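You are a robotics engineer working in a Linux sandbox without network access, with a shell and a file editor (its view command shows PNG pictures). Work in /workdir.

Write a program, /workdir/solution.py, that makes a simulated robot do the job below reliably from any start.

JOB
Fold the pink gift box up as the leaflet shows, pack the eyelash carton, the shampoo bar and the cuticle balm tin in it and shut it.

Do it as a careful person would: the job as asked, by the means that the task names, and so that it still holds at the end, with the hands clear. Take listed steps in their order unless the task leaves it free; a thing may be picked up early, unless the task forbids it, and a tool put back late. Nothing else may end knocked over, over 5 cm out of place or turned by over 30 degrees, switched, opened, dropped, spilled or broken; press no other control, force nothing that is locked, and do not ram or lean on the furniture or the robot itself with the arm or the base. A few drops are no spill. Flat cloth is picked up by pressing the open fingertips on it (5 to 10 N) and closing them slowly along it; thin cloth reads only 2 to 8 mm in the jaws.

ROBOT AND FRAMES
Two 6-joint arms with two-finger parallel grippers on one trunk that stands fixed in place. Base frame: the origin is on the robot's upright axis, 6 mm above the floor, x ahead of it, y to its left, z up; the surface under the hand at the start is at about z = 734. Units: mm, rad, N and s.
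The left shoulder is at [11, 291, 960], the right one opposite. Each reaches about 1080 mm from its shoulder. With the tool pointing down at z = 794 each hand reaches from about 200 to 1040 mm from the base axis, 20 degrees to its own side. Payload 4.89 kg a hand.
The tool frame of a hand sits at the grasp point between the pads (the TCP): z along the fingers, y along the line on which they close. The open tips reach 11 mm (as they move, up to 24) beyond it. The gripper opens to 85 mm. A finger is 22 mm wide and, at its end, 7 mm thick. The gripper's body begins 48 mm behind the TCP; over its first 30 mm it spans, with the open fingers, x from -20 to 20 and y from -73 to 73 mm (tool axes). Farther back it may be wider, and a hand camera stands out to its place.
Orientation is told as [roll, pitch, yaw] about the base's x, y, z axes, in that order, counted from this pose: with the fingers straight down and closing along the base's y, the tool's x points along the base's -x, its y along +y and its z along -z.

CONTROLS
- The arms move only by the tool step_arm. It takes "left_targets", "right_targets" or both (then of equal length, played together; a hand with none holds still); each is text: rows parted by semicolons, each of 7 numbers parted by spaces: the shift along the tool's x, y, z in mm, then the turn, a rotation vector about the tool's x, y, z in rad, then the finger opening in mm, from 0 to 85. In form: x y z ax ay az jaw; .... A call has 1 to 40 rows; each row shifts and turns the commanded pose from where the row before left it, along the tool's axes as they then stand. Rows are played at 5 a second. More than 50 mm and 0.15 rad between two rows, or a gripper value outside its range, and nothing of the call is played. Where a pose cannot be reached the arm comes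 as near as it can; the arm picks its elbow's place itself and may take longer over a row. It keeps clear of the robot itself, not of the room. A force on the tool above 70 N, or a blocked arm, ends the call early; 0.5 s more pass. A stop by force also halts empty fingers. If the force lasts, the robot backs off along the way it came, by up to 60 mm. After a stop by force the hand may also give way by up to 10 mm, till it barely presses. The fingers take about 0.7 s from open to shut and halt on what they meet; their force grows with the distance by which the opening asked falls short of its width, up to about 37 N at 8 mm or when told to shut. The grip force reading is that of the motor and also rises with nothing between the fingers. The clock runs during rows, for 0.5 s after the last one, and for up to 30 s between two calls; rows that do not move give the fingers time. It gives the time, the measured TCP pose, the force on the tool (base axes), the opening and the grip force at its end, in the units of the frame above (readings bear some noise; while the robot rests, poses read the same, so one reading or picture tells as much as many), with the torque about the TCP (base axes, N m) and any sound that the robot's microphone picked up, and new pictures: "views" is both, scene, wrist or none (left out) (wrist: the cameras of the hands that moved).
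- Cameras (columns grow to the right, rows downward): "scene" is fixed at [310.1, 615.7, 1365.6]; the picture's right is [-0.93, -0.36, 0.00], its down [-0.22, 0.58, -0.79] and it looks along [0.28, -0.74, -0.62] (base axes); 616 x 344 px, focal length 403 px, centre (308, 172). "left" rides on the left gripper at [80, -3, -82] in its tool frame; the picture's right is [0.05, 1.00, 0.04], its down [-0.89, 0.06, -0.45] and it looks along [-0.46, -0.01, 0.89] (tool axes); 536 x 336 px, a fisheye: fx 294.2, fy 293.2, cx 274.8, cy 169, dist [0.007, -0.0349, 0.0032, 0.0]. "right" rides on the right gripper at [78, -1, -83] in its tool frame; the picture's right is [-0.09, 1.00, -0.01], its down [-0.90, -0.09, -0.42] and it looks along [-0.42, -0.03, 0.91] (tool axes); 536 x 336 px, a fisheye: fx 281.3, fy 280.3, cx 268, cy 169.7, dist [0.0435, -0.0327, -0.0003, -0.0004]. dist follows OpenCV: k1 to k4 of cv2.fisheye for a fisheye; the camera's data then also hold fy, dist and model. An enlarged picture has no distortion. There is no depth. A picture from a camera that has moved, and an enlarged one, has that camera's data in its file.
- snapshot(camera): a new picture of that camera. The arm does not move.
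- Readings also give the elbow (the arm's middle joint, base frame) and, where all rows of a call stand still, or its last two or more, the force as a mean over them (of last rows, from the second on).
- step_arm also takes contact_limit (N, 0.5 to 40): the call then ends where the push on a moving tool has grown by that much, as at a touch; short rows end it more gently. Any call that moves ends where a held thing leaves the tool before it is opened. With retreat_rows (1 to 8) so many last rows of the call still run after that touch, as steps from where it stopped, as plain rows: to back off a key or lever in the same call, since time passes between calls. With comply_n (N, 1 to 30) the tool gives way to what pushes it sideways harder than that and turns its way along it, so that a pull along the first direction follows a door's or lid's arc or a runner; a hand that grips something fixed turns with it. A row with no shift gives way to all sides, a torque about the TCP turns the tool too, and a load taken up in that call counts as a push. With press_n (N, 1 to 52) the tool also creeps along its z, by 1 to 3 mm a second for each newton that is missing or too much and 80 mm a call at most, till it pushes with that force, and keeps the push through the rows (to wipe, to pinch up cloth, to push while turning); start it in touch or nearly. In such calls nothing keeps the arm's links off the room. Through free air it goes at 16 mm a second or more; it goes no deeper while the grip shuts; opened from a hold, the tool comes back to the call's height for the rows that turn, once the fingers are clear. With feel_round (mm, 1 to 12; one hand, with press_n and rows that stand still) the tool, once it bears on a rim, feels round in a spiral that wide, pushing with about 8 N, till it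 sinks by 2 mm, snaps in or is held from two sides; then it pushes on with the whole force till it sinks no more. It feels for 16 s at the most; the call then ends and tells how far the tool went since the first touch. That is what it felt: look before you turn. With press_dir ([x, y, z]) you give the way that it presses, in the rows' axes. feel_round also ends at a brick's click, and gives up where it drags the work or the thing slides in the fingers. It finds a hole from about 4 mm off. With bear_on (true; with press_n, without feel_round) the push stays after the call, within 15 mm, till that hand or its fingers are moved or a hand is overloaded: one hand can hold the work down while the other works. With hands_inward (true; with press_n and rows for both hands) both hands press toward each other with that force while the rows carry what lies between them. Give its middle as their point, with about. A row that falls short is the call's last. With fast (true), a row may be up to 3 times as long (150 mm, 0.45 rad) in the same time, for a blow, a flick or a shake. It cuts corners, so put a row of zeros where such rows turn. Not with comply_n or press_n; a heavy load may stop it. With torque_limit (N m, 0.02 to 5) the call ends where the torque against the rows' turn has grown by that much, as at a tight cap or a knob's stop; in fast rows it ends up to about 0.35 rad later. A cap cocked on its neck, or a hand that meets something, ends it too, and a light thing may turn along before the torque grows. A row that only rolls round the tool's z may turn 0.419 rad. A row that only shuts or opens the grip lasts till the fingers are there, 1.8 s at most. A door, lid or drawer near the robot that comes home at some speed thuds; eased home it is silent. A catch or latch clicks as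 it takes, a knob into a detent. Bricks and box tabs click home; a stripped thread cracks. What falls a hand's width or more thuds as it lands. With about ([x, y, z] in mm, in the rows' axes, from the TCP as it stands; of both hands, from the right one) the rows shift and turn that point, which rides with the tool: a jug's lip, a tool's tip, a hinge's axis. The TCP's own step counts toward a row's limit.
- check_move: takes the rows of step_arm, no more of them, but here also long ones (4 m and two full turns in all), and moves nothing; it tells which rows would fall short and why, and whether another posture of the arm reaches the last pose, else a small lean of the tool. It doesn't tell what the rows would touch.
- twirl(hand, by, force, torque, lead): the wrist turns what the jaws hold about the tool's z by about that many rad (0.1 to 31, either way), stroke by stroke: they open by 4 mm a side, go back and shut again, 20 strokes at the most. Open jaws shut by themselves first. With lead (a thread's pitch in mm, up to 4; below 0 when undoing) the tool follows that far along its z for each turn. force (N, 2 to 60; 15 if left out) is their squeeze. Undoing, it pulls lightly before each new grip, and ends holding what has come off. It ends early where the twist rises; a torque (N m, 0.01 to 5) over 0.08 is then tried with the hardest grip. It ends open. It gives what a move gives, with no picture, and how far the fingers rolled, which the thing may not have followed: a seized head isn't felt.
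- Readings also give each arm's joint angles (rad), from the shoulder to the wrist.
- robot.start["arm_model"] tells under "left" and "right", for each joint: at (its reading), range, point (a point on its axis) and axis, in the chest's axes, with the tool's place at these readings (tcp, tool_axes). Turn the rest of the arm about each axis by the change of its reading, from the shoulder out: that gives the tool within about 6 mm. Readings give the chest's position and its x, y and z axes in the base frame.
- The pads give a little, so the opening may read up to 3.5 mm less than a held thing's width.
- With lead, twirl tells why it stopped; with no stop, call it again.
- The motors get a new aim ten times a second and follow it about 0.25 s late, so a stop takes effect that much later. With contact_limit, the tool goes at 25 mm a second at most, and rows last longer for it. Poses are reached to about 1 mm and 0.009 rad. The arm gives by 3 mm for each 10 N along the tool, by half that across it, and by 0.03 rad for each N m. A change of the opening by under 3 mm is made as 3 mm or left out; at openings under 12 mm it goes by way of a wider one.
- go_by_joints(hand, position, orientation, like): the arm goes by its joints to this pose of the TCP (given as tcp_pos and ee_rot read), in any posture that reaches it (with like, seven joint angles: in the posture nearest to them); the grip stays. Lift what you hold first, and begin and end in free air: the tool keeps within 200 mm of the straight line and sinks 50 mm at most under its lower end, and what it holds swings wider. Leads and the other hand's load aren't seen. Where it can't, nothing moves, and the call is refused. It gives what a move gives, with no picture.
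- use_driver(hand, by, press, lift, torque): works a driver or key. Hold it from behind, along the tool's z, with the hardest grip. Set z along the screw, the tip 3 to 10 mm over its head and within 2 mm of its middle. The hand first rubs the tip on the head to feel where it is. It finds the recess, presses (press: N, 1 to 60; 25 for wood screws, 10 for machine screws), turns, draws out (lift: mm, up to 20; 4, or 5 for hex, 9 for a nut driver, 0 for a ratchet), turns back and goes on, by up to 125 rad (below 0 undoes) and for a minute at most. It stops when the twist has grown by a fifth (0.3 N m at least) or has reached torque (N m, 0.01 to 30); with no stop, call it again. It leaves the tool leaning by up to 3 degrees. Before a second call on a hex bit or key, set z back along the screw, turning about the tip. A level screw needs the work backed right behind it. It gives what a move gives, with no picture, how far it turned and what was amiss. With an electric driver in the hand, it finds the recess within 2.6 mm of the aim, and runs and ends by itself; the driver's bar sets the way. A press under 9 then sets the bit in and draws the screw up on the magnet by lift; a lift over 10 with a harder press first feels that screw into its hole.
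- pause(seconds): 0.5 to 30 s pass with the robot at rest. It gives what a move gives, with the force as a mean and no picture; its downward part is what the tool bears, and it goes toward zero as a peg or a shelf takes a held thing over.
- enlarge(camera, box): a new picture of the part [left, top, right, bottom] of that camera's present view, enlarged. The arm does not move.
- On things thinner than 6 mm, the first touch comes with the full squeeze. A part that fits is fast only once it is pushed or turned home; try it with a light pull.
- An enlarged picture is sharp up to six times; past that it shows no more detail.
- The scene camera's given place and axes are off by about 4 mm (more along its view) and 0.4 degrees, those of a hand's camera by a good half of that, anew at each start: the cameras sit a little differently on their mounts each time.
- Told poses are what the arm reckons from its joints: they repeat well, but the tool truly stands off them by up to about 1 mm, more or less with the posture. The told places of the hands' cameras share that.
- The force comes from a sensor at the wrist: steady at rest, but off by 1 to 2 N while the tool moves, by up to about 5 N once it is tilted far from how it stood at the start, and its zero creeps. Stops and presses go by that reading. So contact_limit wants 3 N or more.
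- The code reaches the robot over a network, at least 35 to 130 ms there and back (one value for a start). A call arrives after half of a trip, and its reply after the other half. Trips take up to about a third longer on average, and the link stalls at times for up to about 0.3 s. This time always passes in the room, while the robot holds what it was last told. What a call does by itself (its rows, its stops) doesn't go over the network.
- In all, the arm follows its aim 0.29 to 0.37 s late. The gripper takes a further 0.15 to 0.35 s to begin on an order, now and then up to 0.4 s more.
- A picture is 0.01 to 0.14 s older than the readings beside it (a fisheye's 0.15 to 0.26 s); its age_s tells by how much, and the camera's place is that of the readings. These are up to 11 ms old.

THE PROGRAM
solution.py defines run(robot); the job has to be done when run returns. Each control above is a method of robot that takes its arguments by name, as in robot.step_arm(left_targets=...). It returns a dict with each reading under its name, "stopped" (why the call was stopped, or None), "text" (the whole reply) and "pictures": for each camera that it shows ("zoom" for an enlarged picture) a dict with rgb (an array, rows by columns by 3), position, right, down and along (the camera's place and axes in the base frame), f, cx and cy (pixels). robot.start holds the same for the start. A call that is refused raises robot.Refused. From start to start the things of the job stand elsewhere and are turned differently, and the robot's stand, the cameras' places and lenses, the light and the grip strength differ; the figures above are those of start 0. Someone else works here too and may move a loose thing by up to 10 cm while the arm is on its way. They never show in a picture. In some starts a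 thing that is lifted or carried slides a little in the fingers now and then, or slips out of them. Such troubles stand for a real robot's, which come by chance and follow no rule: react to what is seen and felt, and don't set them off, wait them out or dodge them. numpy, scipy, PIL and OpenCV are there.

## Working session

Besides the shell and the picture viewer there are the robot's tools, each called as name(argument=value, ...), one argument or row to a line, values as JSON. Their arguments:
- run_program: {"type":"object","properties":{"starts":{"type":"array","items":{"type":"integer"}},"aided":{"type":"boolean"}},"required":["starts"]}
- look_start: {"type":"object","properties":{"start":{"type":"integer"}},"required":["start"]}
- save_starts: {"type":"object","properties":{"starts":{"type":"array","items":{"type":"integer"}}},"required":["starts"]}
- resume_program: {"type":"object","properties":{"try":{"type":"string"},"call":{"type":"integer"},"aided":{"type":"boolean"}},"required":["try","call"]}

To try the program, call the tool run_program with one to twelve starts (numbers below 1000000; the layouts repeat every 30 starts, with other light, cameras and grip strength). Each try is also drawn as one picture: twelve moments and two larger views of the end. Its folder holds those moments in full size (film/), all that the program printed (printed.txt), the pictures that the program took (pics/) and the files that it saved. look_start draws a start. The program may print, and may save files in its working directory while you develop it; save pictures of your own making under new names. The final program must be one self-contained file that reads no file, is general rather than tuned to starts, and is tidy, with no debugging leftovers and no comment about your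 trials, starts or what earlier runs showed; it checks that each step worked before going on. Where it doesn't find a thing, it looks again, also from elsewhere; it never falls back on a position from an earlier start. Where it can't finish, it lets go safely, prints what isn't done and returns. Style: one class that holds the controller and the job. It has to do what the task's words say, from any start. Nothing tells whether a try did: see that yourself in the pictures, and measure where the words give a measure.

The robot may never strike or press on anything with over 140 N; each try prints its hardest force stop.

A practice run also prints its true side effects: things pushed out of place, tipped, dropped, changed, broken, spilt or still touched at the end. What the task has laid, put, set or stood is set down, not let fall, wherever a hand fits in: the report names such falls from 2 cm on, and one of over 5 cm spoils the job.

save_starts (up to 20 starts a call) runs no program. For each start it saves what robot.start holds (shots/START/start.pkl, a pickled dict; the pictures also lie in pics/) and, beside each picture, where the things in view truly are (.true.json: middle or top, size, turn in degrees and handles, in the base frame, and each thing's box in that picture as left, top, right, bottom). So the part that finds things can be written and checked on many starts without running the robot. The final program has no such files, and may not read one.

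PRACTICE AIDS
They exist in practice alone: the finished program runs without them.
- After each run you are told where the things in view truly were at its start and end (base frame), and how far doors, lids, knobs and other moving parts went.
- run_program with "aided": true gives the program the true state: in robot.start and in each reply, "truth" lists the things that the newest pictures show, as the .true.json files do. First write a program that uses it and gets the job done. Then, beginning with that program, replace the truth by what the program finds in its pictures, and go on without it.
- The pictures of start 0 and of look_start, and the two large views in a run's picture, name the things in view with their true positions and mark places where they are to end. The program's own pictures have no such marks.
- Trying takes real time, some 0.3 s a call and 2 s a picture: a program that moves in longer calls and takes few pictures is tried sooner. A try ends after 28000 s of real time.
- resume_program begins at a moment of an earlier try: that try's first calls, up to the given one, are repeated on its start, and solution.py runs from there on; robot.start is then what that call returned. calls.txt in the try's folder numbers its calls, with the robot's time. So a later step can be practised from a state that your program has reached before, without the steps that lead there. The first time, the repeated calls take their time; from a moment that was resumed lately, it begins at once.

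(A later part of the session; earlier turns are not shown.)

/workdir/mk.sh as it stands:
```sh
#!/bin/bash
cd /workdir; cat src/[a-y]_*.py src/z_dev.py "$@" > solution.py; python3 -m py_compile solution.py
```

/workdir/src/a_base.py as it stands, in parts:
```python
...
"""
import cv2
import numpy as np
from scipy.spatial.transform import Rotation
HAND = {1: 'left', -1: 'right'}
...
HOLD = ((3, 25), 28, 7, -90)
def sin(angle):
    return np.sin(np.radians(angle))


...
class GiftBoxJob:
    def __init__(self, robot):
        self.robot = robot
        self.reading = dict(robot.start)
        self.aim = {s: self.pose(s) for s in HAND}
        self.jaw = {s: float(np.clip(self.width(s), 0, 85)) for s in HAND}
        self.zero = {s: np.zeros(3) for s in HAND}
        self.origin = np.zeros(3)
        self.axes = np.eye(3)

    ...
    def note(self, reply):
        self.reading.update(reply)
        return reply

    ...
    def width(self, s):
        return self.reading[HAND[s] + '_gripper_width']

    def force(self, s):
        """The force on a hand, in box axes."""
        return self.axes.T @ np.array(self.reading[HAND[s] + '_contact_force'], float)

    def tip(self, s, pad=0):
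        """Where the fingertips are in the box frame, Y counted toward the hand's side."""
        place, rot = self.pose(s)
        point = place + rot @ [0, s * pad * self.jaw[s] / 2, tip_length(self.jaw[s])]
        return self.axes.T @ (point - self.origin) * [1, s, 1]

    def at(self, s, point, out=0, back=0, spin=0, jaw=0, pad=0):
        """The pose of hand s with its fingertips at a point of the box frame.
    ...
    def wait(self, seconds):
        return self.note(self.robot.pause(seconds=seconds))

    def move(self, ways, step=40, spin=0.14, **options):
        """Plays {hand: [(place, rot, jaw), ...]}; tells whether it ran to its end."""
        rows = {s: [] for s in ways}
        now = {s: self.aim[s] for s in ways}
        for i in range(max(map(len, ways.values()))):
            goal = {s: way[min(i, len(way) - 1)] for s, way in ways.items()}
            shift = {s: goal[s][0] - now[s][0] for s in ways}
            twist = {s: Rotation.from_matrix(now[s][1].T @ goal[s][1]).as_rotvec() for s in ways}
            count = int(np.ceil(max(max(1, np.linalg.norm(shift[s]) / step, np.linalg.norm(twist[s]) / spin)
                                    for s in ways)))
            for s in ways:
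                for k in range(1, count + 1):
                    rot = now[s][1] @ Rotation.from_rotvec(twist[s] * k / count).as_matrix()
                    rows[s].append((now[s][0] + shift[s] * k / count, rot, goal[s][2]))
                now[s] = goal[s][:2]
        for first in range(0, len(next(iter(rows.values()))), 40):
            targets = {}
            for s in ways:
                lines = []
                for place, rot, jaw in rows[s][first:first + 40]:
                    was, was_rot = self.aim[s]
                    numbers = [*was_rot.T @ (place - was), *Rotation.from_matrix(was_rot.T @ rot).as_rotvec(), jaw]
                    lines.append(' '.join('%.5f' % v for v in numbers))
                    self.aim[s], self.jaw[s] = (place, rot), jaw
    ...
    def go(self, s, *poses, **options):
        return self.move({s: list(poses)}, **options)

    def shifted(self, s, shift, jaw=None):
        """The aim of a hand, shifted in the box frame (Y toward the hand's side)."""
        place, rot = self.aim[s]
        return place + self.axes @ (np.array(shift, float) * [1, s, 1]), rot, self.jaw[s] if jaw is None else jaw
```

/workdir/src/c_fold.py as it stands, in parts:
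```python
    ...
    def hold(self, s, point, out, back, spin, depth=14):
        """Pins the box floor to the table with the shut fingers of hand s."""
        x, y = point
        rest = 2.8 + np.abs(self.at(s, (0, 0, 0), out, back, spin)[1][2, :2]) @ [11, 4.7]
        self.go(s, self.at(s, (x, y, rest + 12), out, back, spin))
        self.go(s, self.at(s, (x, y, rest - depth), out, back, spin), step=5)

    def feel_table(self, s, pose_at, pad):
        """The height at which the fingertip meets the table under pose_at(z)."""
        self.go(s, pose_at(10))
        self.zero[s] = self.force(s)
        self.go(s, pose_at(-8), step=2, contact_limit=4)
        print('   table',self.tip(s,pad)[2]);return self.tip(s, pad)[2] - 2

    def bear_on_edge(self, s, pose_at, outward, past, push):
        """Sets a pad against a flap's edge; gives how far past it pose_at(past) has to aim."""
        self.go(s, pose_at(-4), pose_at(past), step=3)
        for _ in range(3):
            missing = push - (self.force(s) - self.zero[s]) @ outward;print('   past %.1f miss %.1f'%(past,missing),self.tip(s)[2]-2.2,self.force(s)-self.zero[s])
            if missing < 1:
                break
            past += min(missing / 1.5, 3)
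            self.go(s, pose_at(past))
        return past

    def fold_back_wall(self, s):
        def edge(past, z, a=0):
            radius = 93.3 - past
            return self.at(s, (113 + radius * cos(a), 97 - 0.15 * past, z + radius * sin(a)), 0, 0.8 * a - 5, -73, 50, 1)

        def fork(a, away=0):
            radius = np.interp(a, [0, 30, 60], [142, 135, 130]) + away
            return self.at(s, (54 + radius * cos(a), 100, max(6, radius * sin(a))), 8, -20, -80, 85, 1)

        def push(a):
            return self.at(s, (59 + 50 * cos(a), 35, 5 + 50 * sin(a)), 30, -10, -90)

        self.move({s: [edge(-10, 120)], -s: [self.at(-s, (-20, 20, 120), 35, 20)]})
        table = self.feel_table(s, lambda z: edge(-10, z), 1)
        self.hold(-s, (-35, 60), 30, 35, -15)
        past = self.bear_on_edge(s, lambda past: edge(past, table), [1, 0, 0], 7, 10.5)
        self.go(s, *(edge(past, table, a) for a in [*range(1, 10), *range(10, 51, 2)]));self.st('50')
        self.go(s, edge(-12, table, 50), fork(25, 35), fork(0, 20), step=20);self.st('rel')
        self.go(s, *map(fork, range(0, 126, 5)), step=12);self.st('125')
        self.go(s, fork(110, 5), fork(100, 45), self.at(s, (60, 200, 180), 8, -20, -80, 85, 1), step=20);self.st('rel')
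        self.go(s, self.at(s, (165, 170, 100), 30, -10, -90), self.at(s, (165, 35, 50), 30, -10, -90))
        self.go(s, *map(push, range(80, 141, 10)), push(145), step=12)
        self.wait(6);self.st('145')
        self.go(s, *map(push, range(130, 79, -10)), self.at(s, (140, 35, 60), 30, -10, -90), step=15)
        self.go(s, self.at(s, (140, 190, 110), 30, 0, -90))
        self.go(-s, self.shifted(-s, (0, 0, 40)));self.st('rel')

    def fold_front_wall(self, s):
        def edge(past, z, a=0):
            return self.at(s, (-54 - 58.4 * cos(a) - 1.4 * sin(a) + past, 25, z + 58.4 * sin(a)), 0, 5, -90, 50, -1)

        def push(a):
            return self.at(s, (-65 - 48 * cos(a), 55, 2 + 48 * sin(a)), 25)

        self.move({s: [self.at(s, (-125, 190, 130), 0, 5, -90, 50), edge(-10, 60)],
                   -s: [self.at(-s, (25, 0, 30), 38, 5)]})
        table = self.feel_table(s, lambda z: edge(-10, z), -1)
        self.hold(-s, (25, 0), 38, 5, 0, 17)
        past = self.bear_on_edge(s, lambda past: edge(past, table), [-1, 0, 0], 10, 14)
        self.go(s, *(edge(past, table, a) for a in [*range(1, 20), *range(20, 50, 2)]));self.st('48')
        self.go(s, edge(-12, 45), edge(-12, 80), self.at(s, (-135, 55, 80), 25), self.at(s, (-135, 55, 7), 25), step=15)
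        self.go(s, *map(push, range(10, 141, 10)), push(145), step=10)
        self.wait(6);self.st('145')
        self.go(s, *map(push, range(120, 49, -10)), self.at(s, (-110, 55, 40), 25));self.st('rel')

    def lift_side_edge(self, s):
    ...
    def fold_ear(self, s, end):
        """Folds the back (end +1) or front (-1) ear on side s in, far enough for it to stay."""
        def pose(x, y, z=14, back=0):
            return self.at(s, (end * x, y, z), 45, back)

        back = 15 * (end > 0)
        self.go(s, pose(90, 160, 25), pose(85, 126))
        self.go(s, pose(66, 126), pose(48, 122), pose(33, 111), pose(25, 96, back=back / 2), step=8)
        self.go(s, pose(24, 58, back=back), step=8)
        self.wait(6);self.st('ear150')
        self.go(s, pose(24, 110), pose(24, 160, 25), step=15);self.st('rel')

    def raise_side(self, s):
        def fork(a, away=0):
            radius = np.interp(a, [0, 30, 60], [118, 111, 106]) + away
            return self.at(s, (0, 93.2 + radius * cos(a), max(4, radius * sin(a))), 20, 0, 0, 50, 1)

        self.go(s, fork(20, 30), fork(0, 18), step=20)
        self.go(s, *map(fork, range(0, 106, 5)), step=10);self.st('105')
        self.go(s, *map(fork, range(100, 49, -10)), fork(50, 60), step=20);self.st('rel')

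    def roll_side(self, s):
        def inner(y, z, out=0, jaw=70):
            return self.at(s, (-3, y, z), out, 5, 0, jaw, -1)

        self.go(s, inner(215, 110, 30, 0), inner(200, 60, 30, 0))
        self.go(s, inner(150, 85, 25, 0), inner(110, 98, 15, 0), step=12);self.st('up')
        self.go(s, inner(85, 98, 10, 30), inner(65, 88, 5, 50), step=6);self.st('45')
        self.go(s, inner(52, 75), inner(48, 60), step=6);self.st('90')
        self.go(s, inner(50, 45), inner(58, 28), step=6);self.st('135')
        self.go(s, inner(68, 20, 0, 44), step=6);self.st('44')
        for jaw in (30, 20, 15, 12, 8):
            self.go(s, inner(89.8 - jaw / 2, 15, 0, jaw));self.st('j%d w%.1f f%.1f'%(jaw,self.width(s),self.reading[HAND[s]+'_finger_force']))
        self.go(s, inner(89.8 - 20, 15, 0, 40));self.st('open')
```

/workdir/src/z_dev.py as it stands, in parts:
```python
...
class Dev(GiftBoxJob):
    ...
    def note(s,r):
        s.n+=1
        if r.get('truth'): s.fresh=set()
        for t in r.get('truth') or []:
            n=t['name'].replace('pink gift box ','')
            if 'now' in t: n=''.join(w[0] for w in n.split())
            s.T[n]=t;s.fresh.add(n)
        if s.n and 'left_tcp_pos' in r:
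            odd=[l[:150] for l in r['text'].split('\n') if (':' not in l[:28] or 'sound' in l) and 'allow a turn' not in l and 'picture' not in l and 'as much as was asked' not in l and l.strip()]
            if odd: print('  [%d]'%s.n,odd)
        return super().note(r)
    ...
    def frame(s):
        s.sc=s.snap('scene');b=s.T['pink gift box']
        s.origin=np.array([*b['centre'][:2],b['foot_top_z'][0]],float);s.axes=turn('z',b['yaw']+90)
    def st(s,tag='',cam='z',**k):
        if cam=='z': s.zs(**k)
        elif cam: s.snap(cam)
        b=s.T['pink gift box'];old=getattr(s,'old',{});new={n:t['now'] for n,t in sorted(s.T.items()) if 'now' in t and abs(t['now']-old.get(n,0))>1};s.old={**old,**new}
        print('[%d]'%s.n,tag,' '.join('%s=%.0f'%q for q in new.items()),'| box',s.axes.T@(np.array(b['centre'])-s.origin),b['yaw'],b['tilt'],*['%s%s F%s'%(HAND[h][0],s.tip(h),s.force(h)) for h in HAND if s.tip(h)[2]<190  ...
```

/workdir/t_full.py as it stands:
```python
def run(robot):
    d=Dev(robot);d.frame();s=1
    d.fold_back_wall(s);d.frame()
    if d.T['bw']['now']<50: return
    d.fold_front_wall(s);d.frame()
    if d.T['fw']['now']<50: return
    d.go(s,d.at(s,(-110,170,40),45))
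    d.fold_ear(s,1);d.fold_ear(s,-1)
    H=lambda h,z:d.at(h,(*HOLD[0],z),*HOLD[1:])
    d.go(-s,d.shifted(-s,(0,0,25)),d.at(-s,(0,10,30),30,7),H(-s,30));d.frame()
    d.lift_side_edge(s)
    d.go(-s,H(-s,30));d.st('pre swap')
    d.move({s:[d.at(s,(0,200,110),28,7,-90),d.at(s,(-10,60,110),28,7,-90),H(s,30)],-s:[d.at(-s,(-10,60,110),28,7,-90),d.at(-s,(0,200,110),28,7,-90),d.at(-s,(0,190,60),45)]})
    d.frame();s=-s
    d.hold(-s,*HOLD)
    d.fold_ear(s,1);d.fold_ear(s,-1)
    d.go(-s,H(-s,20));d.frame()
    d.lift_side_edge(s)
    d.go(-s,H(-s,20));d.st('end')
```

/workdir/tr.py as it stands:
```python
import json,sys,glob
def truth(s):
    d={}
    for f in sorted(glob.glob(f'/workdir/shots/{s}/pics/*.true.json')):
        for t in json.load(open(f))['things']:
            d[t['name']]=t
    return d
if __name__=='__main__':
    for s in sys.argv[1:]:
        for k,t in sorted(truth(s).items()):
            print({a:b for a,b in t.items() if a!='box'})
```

```bash
cd /workdir
python3 - <<'EOF'
from tr import truth
for i in range(20):
    t=truth(i);b=t['pink gift box'];print(i,b['centre'][:2],b['yaw']+90,t.get('gift goods board',{}).get('centre',[0,0])[:2],end=' | ')
p='src/c_fold.py';t=open(p).read()
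t=t.replace("*map(push, range(80, 141, 10)), push(145)","*map(push, range(80, 151, 10)), push(159)").replace("*map(push, range(10, 141, 10)), push(145)","*map(push, range(10, 161, 10))")
a=t.index("        self.go(s, inner(150, 85");
t=t[:a]+'''        self.go(s, inner(150, 85, 25, 0), inner(110, 98, 15, 0), inner(85, 98, 10, 30), inner(65, 88, 5, 50),
                inner(52, 75), inner(48, 60), inner(50, 45), inner(58, 28), inner(68, 20, 0, 44), step=8);self.st('44')
        for jaw in (25, 8, 0):
            self.go(s, inner(91 - jaw / 2, 15, 0, jaw));self.st('j%d w%.1f f%.1f'%(jaw,self.width(s),self.reading[HAND[s]+'_finger_force']))
        self.go(s, inner(90 - 20, 15, 0, 40));self.st('open')
        self.go(s, inner(90 - 20, 90, 0, 40))

    def swap(self, s):
        """Hand s leaves the box for its own side and the other hand takes over as holder."""
        def over(h, x, y, z):
            return self.at(h, (x, y, z), *HOLD[1:])

        self.go(s, over(s, 3, 25, 30))
        self.move({s: [over(s, -15, 60, 110), over(s, -15, 200, 110), self.at(s, (0, 190, 70), 45)],
                   -s: [over(-s, -15, 130, 110), over(-s, -15, 60, 110), over(-s, 3, 25, 30)]})

'''
t=t.replace(";self.st('ear150')","").replace(";print('   past %.1f miss %.1f'%(past,missing),self.tip(s)[2]-2.2,self.force(s)-self.zero[s])",";print('   past %.1f miss %.1f'%(past,missing),end='')").replace("print('   table',self.tip(s,pad)[2]);","")
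open(p,'w').write(t)
p='src/z_dev.py';t=open(p).read()
t=t.replace("'| box',s.axes.T@(np.array(b['centre'])-s.origin),b['yaw'],b['tilt'],*['%s%s F%s'%(HAND[h][0],s.tip(h),s.force(h)) for h in HAND if s.tip(h)[2]<190 and s.force(h)[2]<20])","'| box',I(s.axes.T@(np.array(b['centre'])-s.origin)),int(b['yaw']),b['tilt'] or '',*['%s%s F%s'%(HAND[h][0],I(s.tip(h)),I(s.force(h))) for h in HAND if s.tip(h)[2]<190 and s.force(h)[2]<20 and tag!='rel'])")
t=t.replace("AB={","I=lambda v:'('+','.join('%d'%round(x) for x in v)+')'\nAB={")
open(p,'w').write(t)
EOF
cat > t.py <<'EOF'
def run(robot):
    d=Dev(robot);d.frame();s=1
    d.fold_back_wall(s);d.frame()
    d.fold_front_wall(s);d.frame()
    d.go(s,d.at(s,(-110,170,40),45))
    d.fold_ear(s,1);d.fold_ear(s,-1)
    d.go(-s,d.shifted(-s,(0,0,25)),d.at(-s,(0,10,30),30,7));d.go(s,d.at(s,(-15,170,100),40))
    s=-s;d.swap(s);d.frame()
    d.hold(-s,*HOLD)
    d.fold_ear(s,1);d.fold_ear(s,-1);d.frame()
    d.lift_side_edge(s);d.raise_side(s);d.frame();d.roll_side(s)
    if d.T['riw']['now']+d.T['rwt']['now']<170:return
    s=-s;d.swap(s);d.frame()
    d.lift_side_edge(s);d.raise_side(s);d.frame();d.roll_side(s)
EOF
cp t.py t_full.py; ./mk.sh t.py
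```

```text
0 [588.0, 2.0] 22.0 [506.0, -336.0] | 1 [703.0, 63.0] 6.0 [650.0, -296.0] | 2 [699.0, 273.0] -37.0 [0, 0] | 3 [561.0, 103.0] -29.0 [671.0, -250.0] | 4 [673.0, 232.0] 31.0 [813.0, -204.0] | 5 [569.0, 214.0] -29.0 [642.0, -265.0] | 6 [668.0, 103.0] -19.0 [665.0, -228.0] | 7 [696.0, -41.0] 22.0 [633.0, -403.0] | 8 [690.0, -198.0] -18.0 [707.0, -538.0] | 9 [566.0, -2.0] 18.0 [0, 0] | 10 [668.0, 1.0] 6.0 [640.0, -314.0] | 11 [550.0, 345.0] -6.0 [611.0, -133.0] | 12 [670.0, -140.0] -60.0 [582.0, -458.0] | 13 [414.0, 444.0] -21.0 [668.0, 15.0] | 14 [594.0, 345.0] 39.0 [693.0, -14.0] | 15 [564.0, 13.0] 33.0 [546.0, -301.0] | 16 [627.0, 118.0] 2.0 [0, 0] | 17 [568.0, -23.0] 24.0 [0, 0] | 18 [744.0, 232.0] -16.0 [679.0, -226.0] | 19 [706.0, 294.0] -16.0 [716.0, -88.0] | 
```

run_program(
  starts=[0],
  aided=true,
)

```text
start 0: the program ran to its end; ended at 218 s after 102 calls; force stops 1, the hardest at 81 N; side effects: gift box is still touched; picture: runs/027_start0/film.png
truly, at the start (base frame, mm): pink gift box middle [588.0, 2.0, 735.0], turned -68.0 degrees; eyelash carton middle [504.0, -409.0, 748.0], turned -2.0 degrees; pink gift box inside top [592.0, 4.0, 737.0], turned -68.0 degrees; shampoo bar middle [483.0, -339.0, 750.0], turned 172.0 degrees; cuticle balm tin middle [505.0, -268.0, 749.0], turned -82.0 degrees; pink gift box left outer wall middle [542.0, 116.0, 735.0], turned to -0.0 degrees (shut 90.0, open 0.0); pink gift box left wall top middle [530.0, 147.0, 735.0], turned to 0.0 degrees (shut 90.0, open 0.0); gift goods board middle [506.0, -336.0, 737.0], turned 166.0 degrees; pink gift box left back ear middle [622.0, 138.0, 735.0], turned to 0.0 degrees (shut 90.0, open 0.0); pink gift box left front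 ear middle [469.0, 76.0, 735.0], turned to -0.0 degrees (shut 90.0, open 0.0); pink gift box left inner wall middle [517.0, 176.0, 735.0], turned to 0.0 degrees (shut 90.0, open 0.0); pink gift box back wall middle [666.0, 34.0, 735.0], turned to -0.0 degrees (shut 90.0, open 0.0); pink gift box front wall middle [511.0, -29.0, 735.0], turned to 0.0 degrees (shut 90.0, open 0.0); pink gift box left lid wing middle [703.0, 161.0, 735.0], turned to 0.0 degrees (shut 90.0, open 0.0); pink gift box lid middle [742.0, 64.0, 735.0], turned to -0.0 degrees (shut 90.0, open 0.0); pink gift box right outer wall middle [635.0, -112.0, 735.0], turned to -0.0 degrees (shut 90.0, open 0.0)
truly, at the end (base frame, mm): pink gift box middle [567.0, 61.0, 735.0], turned -68.0 degrees; eyelash carton middle [504.0, -409.0, 748.0], turned -2.0 degrees; pink gift box inside top [571.0, 62.0, 737.0], turned -68.0 degrees; shampoo bar middle [483.0, -339.0, 750.0], turned 172.0 degrees; cuticle balm tin middle [505.0, -268.0, 749.0], turned -82.0 degrees; pink gift box right inner wall middle [625.0, -81.0, 790.0], turned to 30.9 degrees (shut 90.0, open 0.0); pink gift box back wall middle [623.0, 83.0, 764.0], turned to 78.0 degrees (shut 90.0, open 0.0); pink gift box front wall middle [511.0, 38.0, 764.0], turned to 78.3 degrees (shut 90.0, open 0.0); pink gift box right wall top middle [624.0, -79.0, 758.0], turned to 39.6 degrees (shut 90.0, open 0.0); pink gift box right lid wing middle [678.0, -6.0, 845.0], turned to 0.0 degrees (shut 90.0, open 0.0); pink gift box right outer wall middle [613.0, -52.0, 745.0], turned to 19.3 degrees (shut 90.0, open 0.0); pink gift box right back ear middle [674.0, -16.0, 761.0], turned to -26.4 degrees (shut 90.0, open 0.0); pink gift box right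 front ear middle [545.0, -69.0, 761.0], turned to -24.2 degrees (shut 90.0, open 0.0); pink gift box lid middle [639.0, 90.0, 844.0], turned to -1.1 degrees (shut 90.0, open 0.0); pink gift box left front ear middle [499.0, 131.0, 768.0], turned to 88.2 degrees (shut 90.0, open 0.0); pink gift box left outer wall middle [520.0, 174.0, 735.0], turned to 0.2 degrees (shut 90.0, open 0.0)
truly, parts that move: pink gift box left outer wall turns from 90 (shut) to 0 (open) degrees: -0 at the start, -0 to 0.2 on the way, 0.2 at the end; pink gift box left wall top turns from 90 (shut) to 0 (open) degrees: 0 at the start, 0 to 0 on the way, -0 at the end; pink gift box left back ear turns from 90 (shut) to 0 (open) degrees: 0 at the start, -52.1 to 0 on the way, -26.2 at the end; pink gift box left front ear turns from 90 (shut) to 0 (open) degrees: -0 at the start, -48.5 to 153.1 on the way, 88.2 at the end; pink gift box left inner wall turns from 90 (shut) to 0 (open) degrees: 0 at the start, 0 to 0 on the way, -0 at the end; pink gift box back wall turns from 90 (shut) to 0 (open) degrees: -0 at the start, -0 to 153.1 on the way, 78 at the end; pink gift box front wall turns from 90 (shut) to 0 (open) degrees: 0 at the start, 0 to 152 on the way, 78.3 at the end; pink gift box left lid wing turns from 90 (shut) to 0 (open) degrees: 0 at the start, 0 to 8.5 on the way, 1.3 at the end
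   past 7.0 miss -2.9[9] 50 l=48 llw=4 | box (-1,-1,1) -67  l(152,91,56) F(9,6,7)
[11] rel l=17 llw=1 | box (-1,-1,1) -67 
[13] 125 bw=96 l=46 llw=8 | box (-1,0,1) -67  l(-60,95,124) F(2,0,2)
[15] rel bw=42 l=22 llw=1 | box (-1,0,1) -67 
[19] 145 bw=153 l=-12 lbe=-52 rbe=-52 | box (0,-1,1) -68  l(14,35,30) F(5,1,11)
[23] rel bw=89 l=1 lbe=-26 rbe=-26 | box (0,-1,1) -68 
   past 10.0 miss 2.2   past 11.4 miss 1.4   past 12.4 miss 0.4[34] 48 bw=80 fw=46 | box (6,-1,1) -68  l(-62,26,45) F(-10,3,4)
[38] 145 fw=152 lfe=-48 rfe=-48 | box (6,-1,1) -68  l(-20,55,24) F(-2,1,10)
[40] rel fw=89 lfe=-23 rfe=-23 | box (6,-1,1) -68 
[48] rel bw=81 l=-2 | box (0,0,1) -68 
[54] rel fw=83 lfe=89 | box (0,0,1) -68 
[67] rel bw=87 | box (0,1,1) -68 
[73] rel  | box (2,2,1) -68 
   past 7.0 miss -2.3[82] 60 riw=38 rwt=8 | box (0,0,1) -68  r(0,172,43) F(-2,-12,9)
[84] rel riw=14 rwt=-0 | box (0,0,1) -68 
[87] 105 bw=83 fw=81 riw=38 row=79 rwt=20 | box (0,0,1) -68  r(0,42,111) F(-1,-3,1)
[89] rel bw=79 fw=79 riw=17 rwt=6 | box (0,0,1) -68 
[93] 44 rfe=-24 riw=37 row=60 rwt=26 | box (0,0,1) -68 
[95] j25 w32.3 f28.9 rfe=-26 riw=25 row=66 rwt=23 | box (0,0,1) -68 
  [96] ['stopped in row 1 (right hand): the force on the tool passed its limit at 81 N (the readings are from after the stop); the commanded pose is now the me']
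[97] j8 w8.4 f4.1 rbe=-30 rfe=-29 row=72 rwt=10 | box (2,2,1) -68  l(4,25,9) F(-2,4,4) r(0,105,49) F(-4,-4,16)
[99] j0 w3.2 f32.3 bw=78 rbe=-26 rfe=-24 riw=5 row=5 rwt=79 | box (-3,62,1) -68  l(4,25,9) F(-2,3,4) r(-3,91,9) F(1,-5,2)
[101] open riw=31 row=10 rwt=41 | box (-3,63,1) -68  l(4,25,9) F(-2,2,4) r(-3,88,9) F(-1,-1,1)
```

```bash
cd /workdir
cat > t.py <<'EOF'
def run(robot):
    d=self=Dev(robot);d.frame();s=-1;d.jaw[1]=0;d.aim[1]=(d.aim[1][0]-[0,0,12.5],d.aim[1][1])
    def inner(z, jaw,out=0): return self.at(s, (-3, 90, z), out, 5, 0, jaw)
    def sq(*L):
        for z,jaw in L:
            d.go(s,inner(z,jaw),inner(z,jaw),step=3);self.st('z%d j%d w%.1f f%.1f'%(z,jaw,self.width(s),self.reading[HAND[s]+'_finger_force']))
    h=-s;A=lambda p,*a:d.at(h,p,*a)
    d.go(h,A((3,25,30),28,7,-90),A((-15,45,85),28,7,-90),A((-15,90,85),22,0,-90,68),A((0,90,68),22,0,-90,68));d.st('pre')
    d.go(h,A((0,90,53),22,0,-90,68),step=3);d.st('press')
    d.go(h,*[A((0,90,53-k*.6),22,0,-90,68-4*k) for k in range(1,7)]);d.st('close w%.1f'%d.width(h))
    sq((18,25),(18,8),(18,0),(12,0),(12,40))
    d.go(h,A((0,90,70),22,0,-90,44));d.st('rel')
EOF
./mk.sh t.py
```

```text
(no output)
```

resume_program(
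  try="024_start10",
  call=120,
  aided=true,
)

```text
start 10: the program ran to its end; ended at 257 s after 19 calls; force stops 0; side effects: gift box right side is still touched; gift box right inner is still touched; gift box left dust is still touched; picture: runs/028_start10/film.png
truly, at the start (base frame, mm): pink gift box middle [668.0, 1.0, 742.0], turned -84.0 degrees; eyelash carton middle [547.0, -307.0, 754.0], turned -86.0 degrees; pink gift box inside top [672.0, 2.0, 743.0], turned -84.0 degrees; shampoo bar middle [642.0, -318.0, 756.0], turned -88.0 degrees; cuticle balm tin middle [708.0, -327.0, 756.0], turned 59.0 degrees; gift goods board middle [640.0, -314.0, 744.0], turned 95.0 degrees; pink gift box left wall top middle [653.0, 156.0, 742.0], turned to 0.0 degrees (shut 90.0, open 0.0); pink gift box left inner wall middle [650.0, 189.0, 742.0], turned to 0.0 degrees (shut 90.0, open 0.0); pink gift box left outer wall middle [656.0, 124.0, 742.0], turned to -0.0 degrees (shut 90.0, open 0.0); pink gift box left front ear middle [575.0, 106.0, 742.0], turned to -0.0 degrees (shut 90.0, open 0.0); pink gift box left back ear middle [739.0, 122.0, 742.0], turned to 0.0 degrees (shut 90.0, open 0.0); pink gift box left lid wing middle [823.0, 120.0, 742.0], turned to 0.0 degrees (shut 90.0, open 0.0); pink gift box front wall middle [585.0, -7.0, 742.0], turned to 0.0 degrees (shut 90.0, open 0.0); pink gift box right inner wall middle [686.0, -186.0, 742.0], turned to 0.0 degrees (shut 90.0, open 0.0); pink gift box back wall middle [751.0, 9.0, 742.0], turned to -0.0 degrees (shut 90.0, open 0.0); pink gift box right wall top middle [683.0, -154.0, 742.0], turned to 0.0 degrees (shut 90.0, open 0.0)
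truly, at the end (base frame, mm): pink gift box middle [676.0, -13.0, 742.0], turned -85.0 degrees; pink gift box inside top [680.0, -13.0, 743.0], turned -85.0 degrees; shampoo bar middle [642.0, -318.0, 756.0], turned -88.0 degrees; cuticle balm tin middle [708.0, -327.0, 756.0], turned 59.0 degrees; pink gift box right inner wall middle [682.0, -86.0, 782.0], turned to 101.8 degrees (shut 90.0, open 0.0); pink gift box right outer wall middle [684.0, -107.0, 772.0], turned to 88.0 degrees (shut 90.0, open 0.0); pink gift box right front ear middle [649.0, -106.0, 773.0], turned to 89.9 degrees (shut 90.0, open 0.0); pink gift box right wall top middle [684.0, -106.0, 804.0], turned to 44.0 degrees (shut 90.0, open 0.0); pink gift box left front ear middle [633.0, 75.0, 773.0], turned to 87.0 degrees (shut 90.0, open 0.0); pink gift box left lid wing middle [727.0, 95.0, 853.0], turned to -1.5 degrees (shut 90.0, open 0.0); pink gift box left back ear middle [703.0, 81.0, 774.0], turned to 85.8 degrees (shut 90.0, open 0.0); pink gift box left outer wall middle [665.0, 109.0, 742.0], turned to 0.0 degrees (shut 90.0, open 0.0); pink gift box front wall middle [618.0, -18.0, 771.0], turned to 81.9 degrees (shut 90.0, open 0.0); pink gift box left wall top middle [662.0, 142.0, 742.0], turned to -0.3 degrees (shut 90.0, open 0.0); pink gift box back wall middle [735.0, -8.0, 771.0], turned to 79.6 degrees (shut 90.0, open 0.0); pink gift box right lid wing middle [743.0, -111.0, 853.0], turned to 3.4 degrees (shut 90.0, open 0.0)
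truly, parts that move: pink gift box left wall top turns from 90 (shut) to 0 (open) degrees: 0 at the start, -0.3 to 0 on the way, -0.3 at the end; pink gift box left inner wall turns from 90 (shut) to 0 (open) degrees: 0 at the start, 0 to 0 on the way, 0 at the end; pink gift box left outer wall turns from 90 (shut) to 0 (open) degrees: -0 at the start, -0 to 0.6 on the way, 0 at the end; pink gift box left front ear turns from 90 (shut) to 0 (open) degrees: -0 at the start, -0 to 105.4 on the way, 87 at the end; pink gift box left back ear turns from 90 (shut) to 0 (open) degrees: 0 at the start, 0 to 91.9 on the way, 85.8 at the end; pink gift box left lid wing turns from 90 (shut) to 0 (open) degrees: 0 at the start, -3 to 0 on the way, -1.5 at the end; pink gift box front wall turns from 90 (shut) to 0 (open) degrees: 0 at the start, 0 to 91.5 on the way, 81.9 at the end; pink gift box right inner wall turns from 90 (shut) to 0 (open) degrees: 0 at the start, 0 to 122.6 on the way, 101.8 at the end
[3] pre bw=78 fw=78 l=16 lbe=86 lfe=87 llw=-2 rfe=89 riw=105 rlw=3 row=89 rwt=52 | box (2,-7,3) -85 1 l(0,90,68) F(1,0,1) r(-2,88,14) F(-1,1,1)
[5] press fw=83 | box (2,-8,2) -86  l(1,90,56) F(2,0,7) r(-2,88,14) F(0,1,0)
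[7] close w42.4 fw=92 lfe=90 | box (2,-7,2) -86  l(0,89,54) F(1,-1,8) r(-2,88,14) F(-1,0,0)
  [8] ['stopped in row 3 (right hand): the held thing left the tool; the commanded pose is now the measured one']
[9] z18 j25 w23.9 f0.7 riw=111 | box (2,-8,2) -86  l(0,90,54) F(2,0,2) r(-3,91,16) F(0,0,-1)
[11] z18 j8 w11.2 f12.2 lbe=91 lfe=104 riw=122 row=90 rwt=55 | box (2,-1,3) -85  l(0,89,55) F(0,0,3) r(-3,91,18) F(1,-1,-1)
[13] z18 j0 w9.7 f26.1 rwt=58 | box (2,0,2) -85  l(0,90,55) F(1,1,3) r(-2,90,18) F(1,-2,0)
[15] z12 j0 w9.7 f26.0 lbe=92 lfe=105 llw=-3 riw=121 | box (2,1,2) -85  l(0,90,55) F(1,1,2) r(-3,90,17) F(-3,-1,10)
[17] z12 j40 w40.5 f0.8 lbe=90 lfe=103 riw=111 row=89 rwt=49 | box (2,-1,2) -85  l(0,90,55) F(1,0,3) r(-3,90,13) F(0,1,0)
[19] rel bw=80 fw=82 lbe=86 lfe=87 llw=-2 riw=102 row=88 rwt=44 | box (3,-13,2) -85
```

```bash
cd /workdir
python3 - <<'EOF'
p='src/a_base.py';t=open(p).read()
a=t.index("        for first in range(0, len(");b=t.index("    def go(")
t=t[:a]+'''        done, total = 0, len(rows[next(iter(ways))])
        while done < total:
            reply = self.play({s: rows[s][done:done + 40] for s in ways}, **options)
            if not reply['stopped']:
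                done += 40
                continue
            pins = {s: [pose] for s, pose in self.pinned.items() if s not in ways}
            if pins:
                self.play(pins)
            if 'left the tool' not in reply['stopped']:
                return False
            row = re.search(r'row (\\d+)', reply['stopped'])
            done += max(1, int(row.group(1)) - 2) if row else 40
            if done < total:
                return self.move({s: rows[s][done:] for s in ways}, step, spin, **options)
        return True

    def play(self, rows, **options):
        """One call of step_arm through poses that lie a row apart."""
        targets = {}
        for s, poses in rows.items():
            lines = []
            for place, rot, jaw in poses:
                was, was_rot = self.aim[s]
                numbers = [*was_rot.T @ (place - was), *Rotation.from_matrix(was_rot.T @ rot).as_rotvec(), jaw]
                lines.append(' '.join('%.5f' % v for v in numbers))
                self.aim[s], self.jaw[s] = (place, rot), jaw
            targets[HAND[s] + '_targets'] = ';'.join(lines)
        reply = self.note(self.robot.step_arm(**targets, **options))
        if reply['stopped']:
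            self.aim = {s: self.pose(s) for s in HAND}
        elif 'short by' in reply['text']:
            self.aim.update({s: self.pose(s) for s in rows})
        return reply

'''+t[b:]
t=t.replace("import cv2\n","import re\n\nimport cv2\n").replace("        self.origin = np.zeros(3)\n","        self.pinned = {}\n        self.origin = np.zeros(3)\n")
t=t.replace("        rows = {s: [] for s in ways}\n","        self.pinned = {s: pose for s, pose in self.pinned.items() if s not in ways}\n        rows = {s: [] for s in ways}\n")
open(p,'w').write(t)
p='src/c_fold.py';t=open(p).read()
t=t.replace("        self.go(s, self.at(s, (x, y, rest - depth), out, back, spin), step=5)\n","        pressed = self.at(s, (x, y, rest - depth), out, back, spin)\n        self.go(s, pressed, step=5)\n        self.pinned[s] = pressed\n")
t=t.replace("*map(push, range(80, 151, 10)), push(159)","*map(push, range(80, 141, 10)), push(152)").replace("*map(push, range(10, 161, 10))","*map(push, range(10, 141, 10)), push(154)")
t=t.replace("pose(90, 160, 25), pose(85, 126))","pose(105, 160, 25), pose(100, 120))").replace("self.go(s, pose(66, 126),","self.go(s, pose(80, 124), pose(66, 126),")
t=t.replace("    def raise_side(",'''    def nudge_walls(self, s):
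        """Pushes the back and front walls upright: only then does a side wall close over their ears."""
        for end in (1, -1):
            def pose(x, y):
                return self.at(s, (end * x, y, 35), 45)

            self.go(s, pose(100, 160), pose(100, 75))
            self.go(s, pose(65.5, 75), pose(80, 75), step=5)
            self.go(s, pose(100, 75), pose(100, 160))
        self.st('nudged')

    def raise_side(''')
t=t.replace('''        for jaw in (25, 8, 0):
            self.go(s, inner(91 - jaw / 2, 15, 0, jaw));''','''        for jaw, z in ((25, 20), (8, 20), (0, 20), (0, 12)):
            self.go(s, inner(91 - jaw / 2, z, 0, jaw));''')
open(p,'w').write(t)
t=open('t_full.py').read()
t=t.replace("d.fold_ear(s,1);d.fold_ear(s,-1);d.frame()\n","d.fold_ear(s,1);d.fold_ear(s,-1);d.frame()\n    if min(d.T[n]['now'] for n in('lfe','lbe','rfe','rbe'))<70: return\n    d.nudge_walls(s)\n")
open('t_full.py','w').write(t)
EOF
./mk.sh t_full.py
```

```text
(no output)
```

run_program(
  starts=[10],
  aided=true,
)

```text
start 10: the program ran to its end; ended at 234 s after 110 calls; force stops 0; side effects: gift box is still touched; picture: runs/029_start10/film.png
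truly, at the start (base frame, mm): pink gift box middle [668.0, 1.0, 742.0], turned -84.0 degrees; eyelash carton middle [547.0, -307.0, 754.0], turned -86.0 degrees; pink gift box inside top [672.0, 2.0, 743.0], turned -84.0 degrees; shampoo bar middle [642.0, -318.0, 756.0], turned -88.0 degrees; cuticle balm tin middle [708.0, -327.0, 756.0], turned 59.0 degrees; gift goods board middle [640.0, -314.0, 744.0], turned 95.0 degrees; pink gift box left wall top middle [653.0, 156.0, 742.0], turned to 0.0 degrees (shut 90.0, open 0.0); pink gift box left inner wall middle [650.0, 189.0, 742.0], turned to 0.0 degrees (shut 90.0, open 0.0); pink gift box left outer wall middle [656.0, 124.0, 742.0], turned to -0.0 degrees (shut 90.0, open 0.0); pink gift box left front ear middle [575.0, 106.0, 742.0], turned to -0.0 degrees (shut 90.0, open 0.0); pink gift box left back ear middle [739.0, 122.0, 742.0], turned to 0.0 degrees (shut 90.0, open 0.0); pink gift box left lid wing middle [823.0, 120.0, 742.0], turned to 0.0 degrees (shut 90.0, open 0.0); pink gift box front wall middle [585.0, -7.0, 742.0], turned to 0.0 degrees (shut 90.0, open 0.0); pink gift box right inner wall middle [686.0, -186.0, 742.0], turned to 0.0 degrees (shut 90.0, open 0.0); pink gift box back wall middle [751.0, 9.0, 742.0], turned to -0.0 degrees (shut 90.0, open 0.0); pink gift box right wall top middle [683.0, -154.0, 742.0], turned to 0.0 degrees (shut 90.0, open 0.0)
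truly, at the end (base frame, mm): pink gift box middle [676.0, -3.0, 742.0], turned -83.0 degrees; eyelash carton middle [547.0, -307.0, 754.0], turned -86.0 degrees; pink gift box inside top [680.0, -2.0, 743.0], turned -83.0 degrees; shampoo bar middle [642.0, -318.0, 756.0], turned -88.0 degrees; cuticle balm tin middle [708.0, -327.0, 756.0], turned 59.0 degrees; pink gift box right inner wall middle [689.0, -109.0, 810.0], turned to 72.3 degrees (shut 90.0, open 0.0); pink gift box left front ear middle [633.0, 83.0, 772.0], turned to 87.9 degrees (shut 90.0, open 0.0); pink gift box left back ear middle [702.0, 93.0, 774.0], turned to 85.4 degrees (shut 90.0, open 0.0); pink gift box front wall middle [620.0, -10.0, 771.0], turned to 84.5 degrees (shut 90.0, open 0.0); pink gift box back wall middle [736.0, 5.0, 771.0], turned to 77.7 degrees (shut 90.0, open 0.0); pink gift box right lid wing middle [756.0, -97.0, 853.0], turned to 9.9 degrees (shut 90.0, open 0.0); pink gift box right wall top middle [692.0, -133.0, 791.0], turned to 25.3 degrees (shut 90.0, open 0.0); pink gift box right front ear middle [655.0, -96.0, 772.0], turned to 89.9 degrees (shut 90.0, open 0.0); pink gift box left outer wall middle [661.0, 119.0, 742.0], turned to 0.2 degrees (shut 90.0, open 0.0); pink gift box right back ear middle [724.0, -89.0, 774.0], turned to 84.7 degrees (shut 90.0, open 0.0); pink gift box right outer wall middle [690.0, -114.0, 765.0], turned to 51.3 degrees (shut 90.0, open 0.0)
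truly, parts that move: pink gift box left wall top turns from 90 (shut) to 0 (open) degrees: 0 at the start, 0 to 0 on the way, -0 at the end; pink gift box left inner wall turns from 90 (shut) to 0 (open) degrees: 0 at the start, 0 to 0 on the way, -0 at the end; pink gift box left outer wall turns from 90 (shut) to 0 (open) degrees: -0 at the start, -0 to 0.2 on the way, 0.2 at the end; pink gift box left front ear turns from 90 (shut) to 0 (open) degrees: -0 at the start, -27.9 to 150.4 on the way, 87.9 at the end; pink gift box left back ear turns from 90 (shut) to 0 (open) degrees: 0 at the start, -26.7 to 145.9 on the way, 85.4 at the end; pink gift box left lid wing turns from 90 (shut) to 0 (open) degrees: 0 at the start, 0 to 8.4 on the way, 1.4 at the end; pink gift box front wall turns from 90 (shut) to 0 (open) degrees: 0 at the start, 0 to 146.8 on the way, 84.5 at the end; pink gift box right inner wall turns from 90 (shut) to 0 (open) degrees: 0 at the start, 0 to 124.8 on the way, 72.3 at the end
   past 7.0 miss -0.5[9] 50 l=48 llw=4 | box (-2,0,2) -84  l(152,92,56) F(10,6,5)
[11] rel l=16 llw=1 | box (-2,0,2) -84 
[13] 125 bw=98 l=42 llw=8 | box (-2,1,2) -83  l(-59,95,126) F(0,0,1)
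[15] rel bw=43 l=21 llw=1 | box (-2,1,2) -83 
[19] 145 bw=146 l=-2 lbe=-27 rbe=-27 | box (1,0,2) -85  l(18,35,35) F(10,0,9)
[23] rel bw=86 l=10 lbe=-12 rbe=-12 | box (0,0,2) -85 
   past 10.0 miss 0.7[32] 48 bw=78 fw=46 | box (5,-1,2) -85  l(-63,25,45) F(-8,1,3)
[36] 145 fw=147 lfe=-28 rfe=-28 | box (5,0,2) -85  l(-23,55,28) F(-2,0,11)
[38] rel fw=86 lfe=-12 rfe=-12 | box (5,0,2) -85 
[46] rel lbe=86 | box (0,0,2) -85 
[52] rel fw=81 lfe=88 | box (0,0,2) -85 
[65] rel bw=81 l=9 rbe=85 rlw=10 | box (2,1,2) -84 
[71] rel rfe=90 | box (2,1,2) -84 
[79] nudged bw=86 fw=85 l=8 | box (1,0,2) -83  r(-100,160,36) F(0,0,0)
   past 7.0 miss -0.4[88] 60 riw=36 rwt=10 | box (1,0,2) -83  r(0,172,43) F(-2,-11,8)
[90] rel riw=13 rwt=-0 | box (1,0,2) -83 
[93] 105 bw=75 riw=27 row=90 rwt=10 | box (1,0,2) -83  r(0,43,110) F(0,-1,1)
[95] rel riw=15 rwt=1 | box (1,0,2) -83 
[99] 44 rbe=89 riw=122 rwt=29 | box (0,0,2) -83  r(-3,87,19) F(0,10,0)
[101] j25 w27.2 f9.5 rwt=34 | box (1,-4,2) -83  r(-3,86,19) F(1,15,0)
[103] j8 w18.8 f25.1 riw=125 rwt=42 | box (1,-4,2) -83  r(-3,90,19) F(1,6,0)
[105] j0 w16.4 f17.6 bw=76 riw=124 rwt=46 | box (1,-4,2) -83  r(-3,91,19) F(1,3,0)
[107] j0 w10.4 f22.7 rwt=54 | box (1,-4,2) -83  r(-3,94,18) F(-5,-5,15)
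[109] open bw=78 riw=118 rwt=39 | box (1,-4,2) -83  r(-3,91,14) F(0,1,1)
```

```bash
cd /workdir && python3 - <<'EOF'
p='src/c_fold.py';t=open(p).read()
t=t.replace("max(4, radius * sin(a))), 20, 0, 0, 50, 1)","max(4, radius * sin(a))), 20, min(0.4 * a, 18), 0, 50, 1)")
a=t.index("    def roll_side");b=t.index("        for jaw, z in")
t=t[:a]+'''    def roll_side(self, s):
        def inner(y, z, out=0, jaw=70):
            return self.at(s, (0, y, z), out, 14, 0, jaw, -1)

        self.go(s, inner(215, 110, 30, 0), inner(200, 60, 30, 0))
        self.go(s, inner(150, 85, 25, 0), inner(110, 98, 15, 0), inner(85, 98, 10, 20), inner(65, 90, 5, 37),
                inner(52, 77, 0, 37), step=8);self.st('over')
        self.go(s, inner(51, 68, 0, 37), inner(46, 52, 0, 37), step=3);self.st('press %.0f'%self.force(s)[2])
        self.wait(3);self.st('press')
        self.go(s, inner(48, 72, 0, 37), inner(48, 70), inner(48, 60), inner(50, 45), inner(58, 30), inner(68, 22, 0, 44), step=6);self.st('44')
'''+t[b:]
open(p,'w').write(t)
EOF
cat >> src/z_dev.py <<'EOF'
    def resume(s):
        s.frame()
        for h in HAND:
            if s.jaw[h]<2: s.jaw[h]=0
            if s.force(h)[2]>15:
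                s.aim[h]=(s.aim[h][0]-[0,0,s.force(h)[2]/2.2],s.aim[h][1]);s.pinned[h]=(*s.aim[h],s.jaw[h])
EOF
cat > t.py <<'EOF'
def run(robot):
    d=Dev(robot);d.resume();s=-1
    d.raise_side(s);d.frame();d.roll_side(s)
    if d.T['riw']['now']+d.T['rwt']['now']<170:return
    s=-s;d.swap(s);d.frame()
    d.lift_side_edge(s);d.raise_side(s);d.frame();d.roll_side(s)
EOF
./mk.sh t.py
```

```text
(no output)
```

resume_program(
  try="029_start10",
  call=90,
  aided=true,
)

```text
start 10: the program ran to its end; ended at 244 s after 27 calls; force stops 0; side effects: gift box is still touched; picture: runs/030_start10/film.png
truly, at the start (base frame, mm): pink gift box middle [668.0, 1.0, 742.0], turned -84.0 degrees; eyelash carton middle [547.0, -307.0, 754.0], turned -86.0 degrees; pink gift box inside top [672.0, 2.0, 743.0], turned -84.0 degrees; shampoo bar middle [642.0, -318.0, 756.0], turned -88.0 degrees; cuticle balm tin middle [708.0, -327.0, 756.0], turned 59.0 degrees; gift goods board middle [640.0, -314.0, 744.0], turned 95.0 degrees; pink gift box left wall top middle [653.0, 156.0, 742.0], turned to 0.0 degrees (shut 90.0, open 0.0); pink gift box left inner wall middle [650.0, 189.0, 742.0], turned to 0.0 degrees (shut 90.0, open 0.0); pink gift box left outer wall middle [656.0, 124.0, 742.0], turned to -0.0 degrees (shut 90.0, open 0.0); pink gift box left front ear middle [575.0, 106.0, 742.0], turned to -0.0 degrees (shut 90.0, open 0.0); pink gift box left back ear middle [739.0, 122.0, 742.0], turned to 0.0 degrees (shut 90.0, open 0.0); pink gift box left lid wing middle [823.0, 120.0, 742.0], turned to 0.0 degrees (shut 90.0, open 0.0); pink gift box front wall middle [585.0, -7.0, 742.0], turned to 0.0 degrees (shut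 90.0, open 0.0); pink gift box right inner wall middle [686.0, -186.0, 742.0], turned to 0.0 degrees (shut 90.0, open 0.0); pink gift box back wall middle [751.0, 9.0, 742.0], turned to -0.0 degrees (shut 90.0, open 0.0); pink gift box right wall top middle [683.0, -154.0, 742.0], turned to 0.0 degrees (shut 90.0, open 0.0)
truly, at the end (base frame, mm): pink gift box middle [676.0, 0.0, 742.0], turned -83.0 degrees; eyelash carton middle [547.0, -307.0, 754.0], turned -86.0 degrees; pink gift box inside top [680.0, 1.0, 743.0], turned -83.0 degrees; shampoo bar middle [642.0, -318.0, 756.0], turned -88.0 degrees; cuticle balm tin middle [708.0, -327.0, 756.0], turned 59.0 degrees; pink gift box right inner wall middle [688.0, -100.0, 807.0], turned to 66.9 degrees (shut 90.0, open 0.0); pink gift box left front ear middle [632.0, 86.0, 772.0], turned to 87.9 degrees (shut 90.0, open 0.0); pink gift box left back ear middle [700.0, 95.0, 774.0], turned to 85.4 degrees (shut 90.0, open 0.0); pink gift box front wall middle [619.0, -7.0, 771.0], turned to 83.8 degrees (shut 90.0, open 0.0); pink gift box right lid wing middle [749.0, -95.0, 853.0], turned to 10.4 degrees (shut 90.0, open 0.0); pink gift box back wall middle [734.0, 7.0, 771.0], turned to 80.5 degrees (shut 90.0, open 0.0); pink gift box right wall top middle [691.0, -127.0, 793.0], turned to 38.6 degrees (shut 90.0, open 0.0); pink gift box right front ear middle [653.0, -93.0, 772.0], turned to 89.9 degrees (shut 90.0, open 0.0); pink gift box right back ear middle [722.0, -87.0, 774.0], turned to 84.8 degrees (shut 90.0, open 0.0); pink gift box right outer wall middle [689.0, -110.0, 766.0], turned to 53.8 degrees (shut 90.0, open 0.0); pink gift box left outer wall middle [661.0, 122.0, 742.0], turned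 to 0.1 degrees (shut 90.0, open 0.0)
truly, parts that move: pink gift box left wall top turns from 90 (shut) to 0 (open) degrees: 0 at the start, 0 to 0 on the way, -0 at the end; pink gift box left inner wall turns from 90 (shut) to 0 (open) degrees: 0 at the start, 0 to 0 on the way, -0 at the end; pink gift box left outer wall turns from 90 (shut) to 0 (open) degrees: -0 at the start, -0 to 0.1 on the way, 0.1 at the end; pink gift box left front ear turns from 90 (shut) to 0 (open) degrees: -0 at the start, -27.9 to 150.4 on the way, 87.9 at the end; pink gift box left back ear turns from 90 (shut) to 0 (open) degrees: 0 at the start, -26.7 to 145.9 on the way, 85.4 at the end; pink gift box left lid wing turns from 90 (shut) to 0 (open) degrees: 0 at the start, 0 to 8.4 on the way, 1.4 at the end; pink gift box front wall turns from 90 (shut) to 0 (open) degrees: 0 at the start, 0 to 146.8 on the way, 83.8 at the end; pink gift box right inner wall turns from 90 (shut) to 0 (open) degrees: 0 at the start, 0 to 120 on the way, 66.9 at the end
[4] 105 bw=76 fw=85 l=8 lbe=85 lfe=88 llw=1 rfe=90 riw=29 rlw=10 row=90 rwt=12 | box (0,0,2) -83  r(0,43,110) F(0,-2,1)
[6] rel riw=15 rwt=1 | box (0,0,2) -83 
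[10] over rbe=94 rfe=100 riw=36 rwt=41 | box (0,0,2) -83  r(0,71,77) F(0,-1,2)
[12] press 26 rbe=107 rfe=140 riw=26 row=94 rwt=66 | box (0,0,2) -83 
[14] press bw=78 rbe=110 rfe=145 riw=22 rwt=70 | box (0,0,2) -83 
[16] 44 rbe=89 rfe=90 riw=94 row=89 rwt=63 | box (0,0,2) -83  r(1,90,21) F(-1,3,0)
[18] j25 w26.5 f2.0 bw=79 riw=107 rwt=60 | box (0,0,2) -83  r(1,90,19) F(0,6,0)
[20] j8 w9.2 f26.7 riw=120 row=90 | box (1,-1,2) -83  r(1,91,18) F(-1,3,0)
[22] j0 w9.2 f25.8 bw=80 | box (1,-1,2) -83  r(1,91,18) F(-2,2,1)
[24] j0 w9.2 f26.9  | box (1,-1,2) -83  r(1,91,18) F(-7,0,15)
[26] open riw=105 row=89 rwt=56 | box (1,-1,2) -83  r(2,91,15) F(0,1,1)
```

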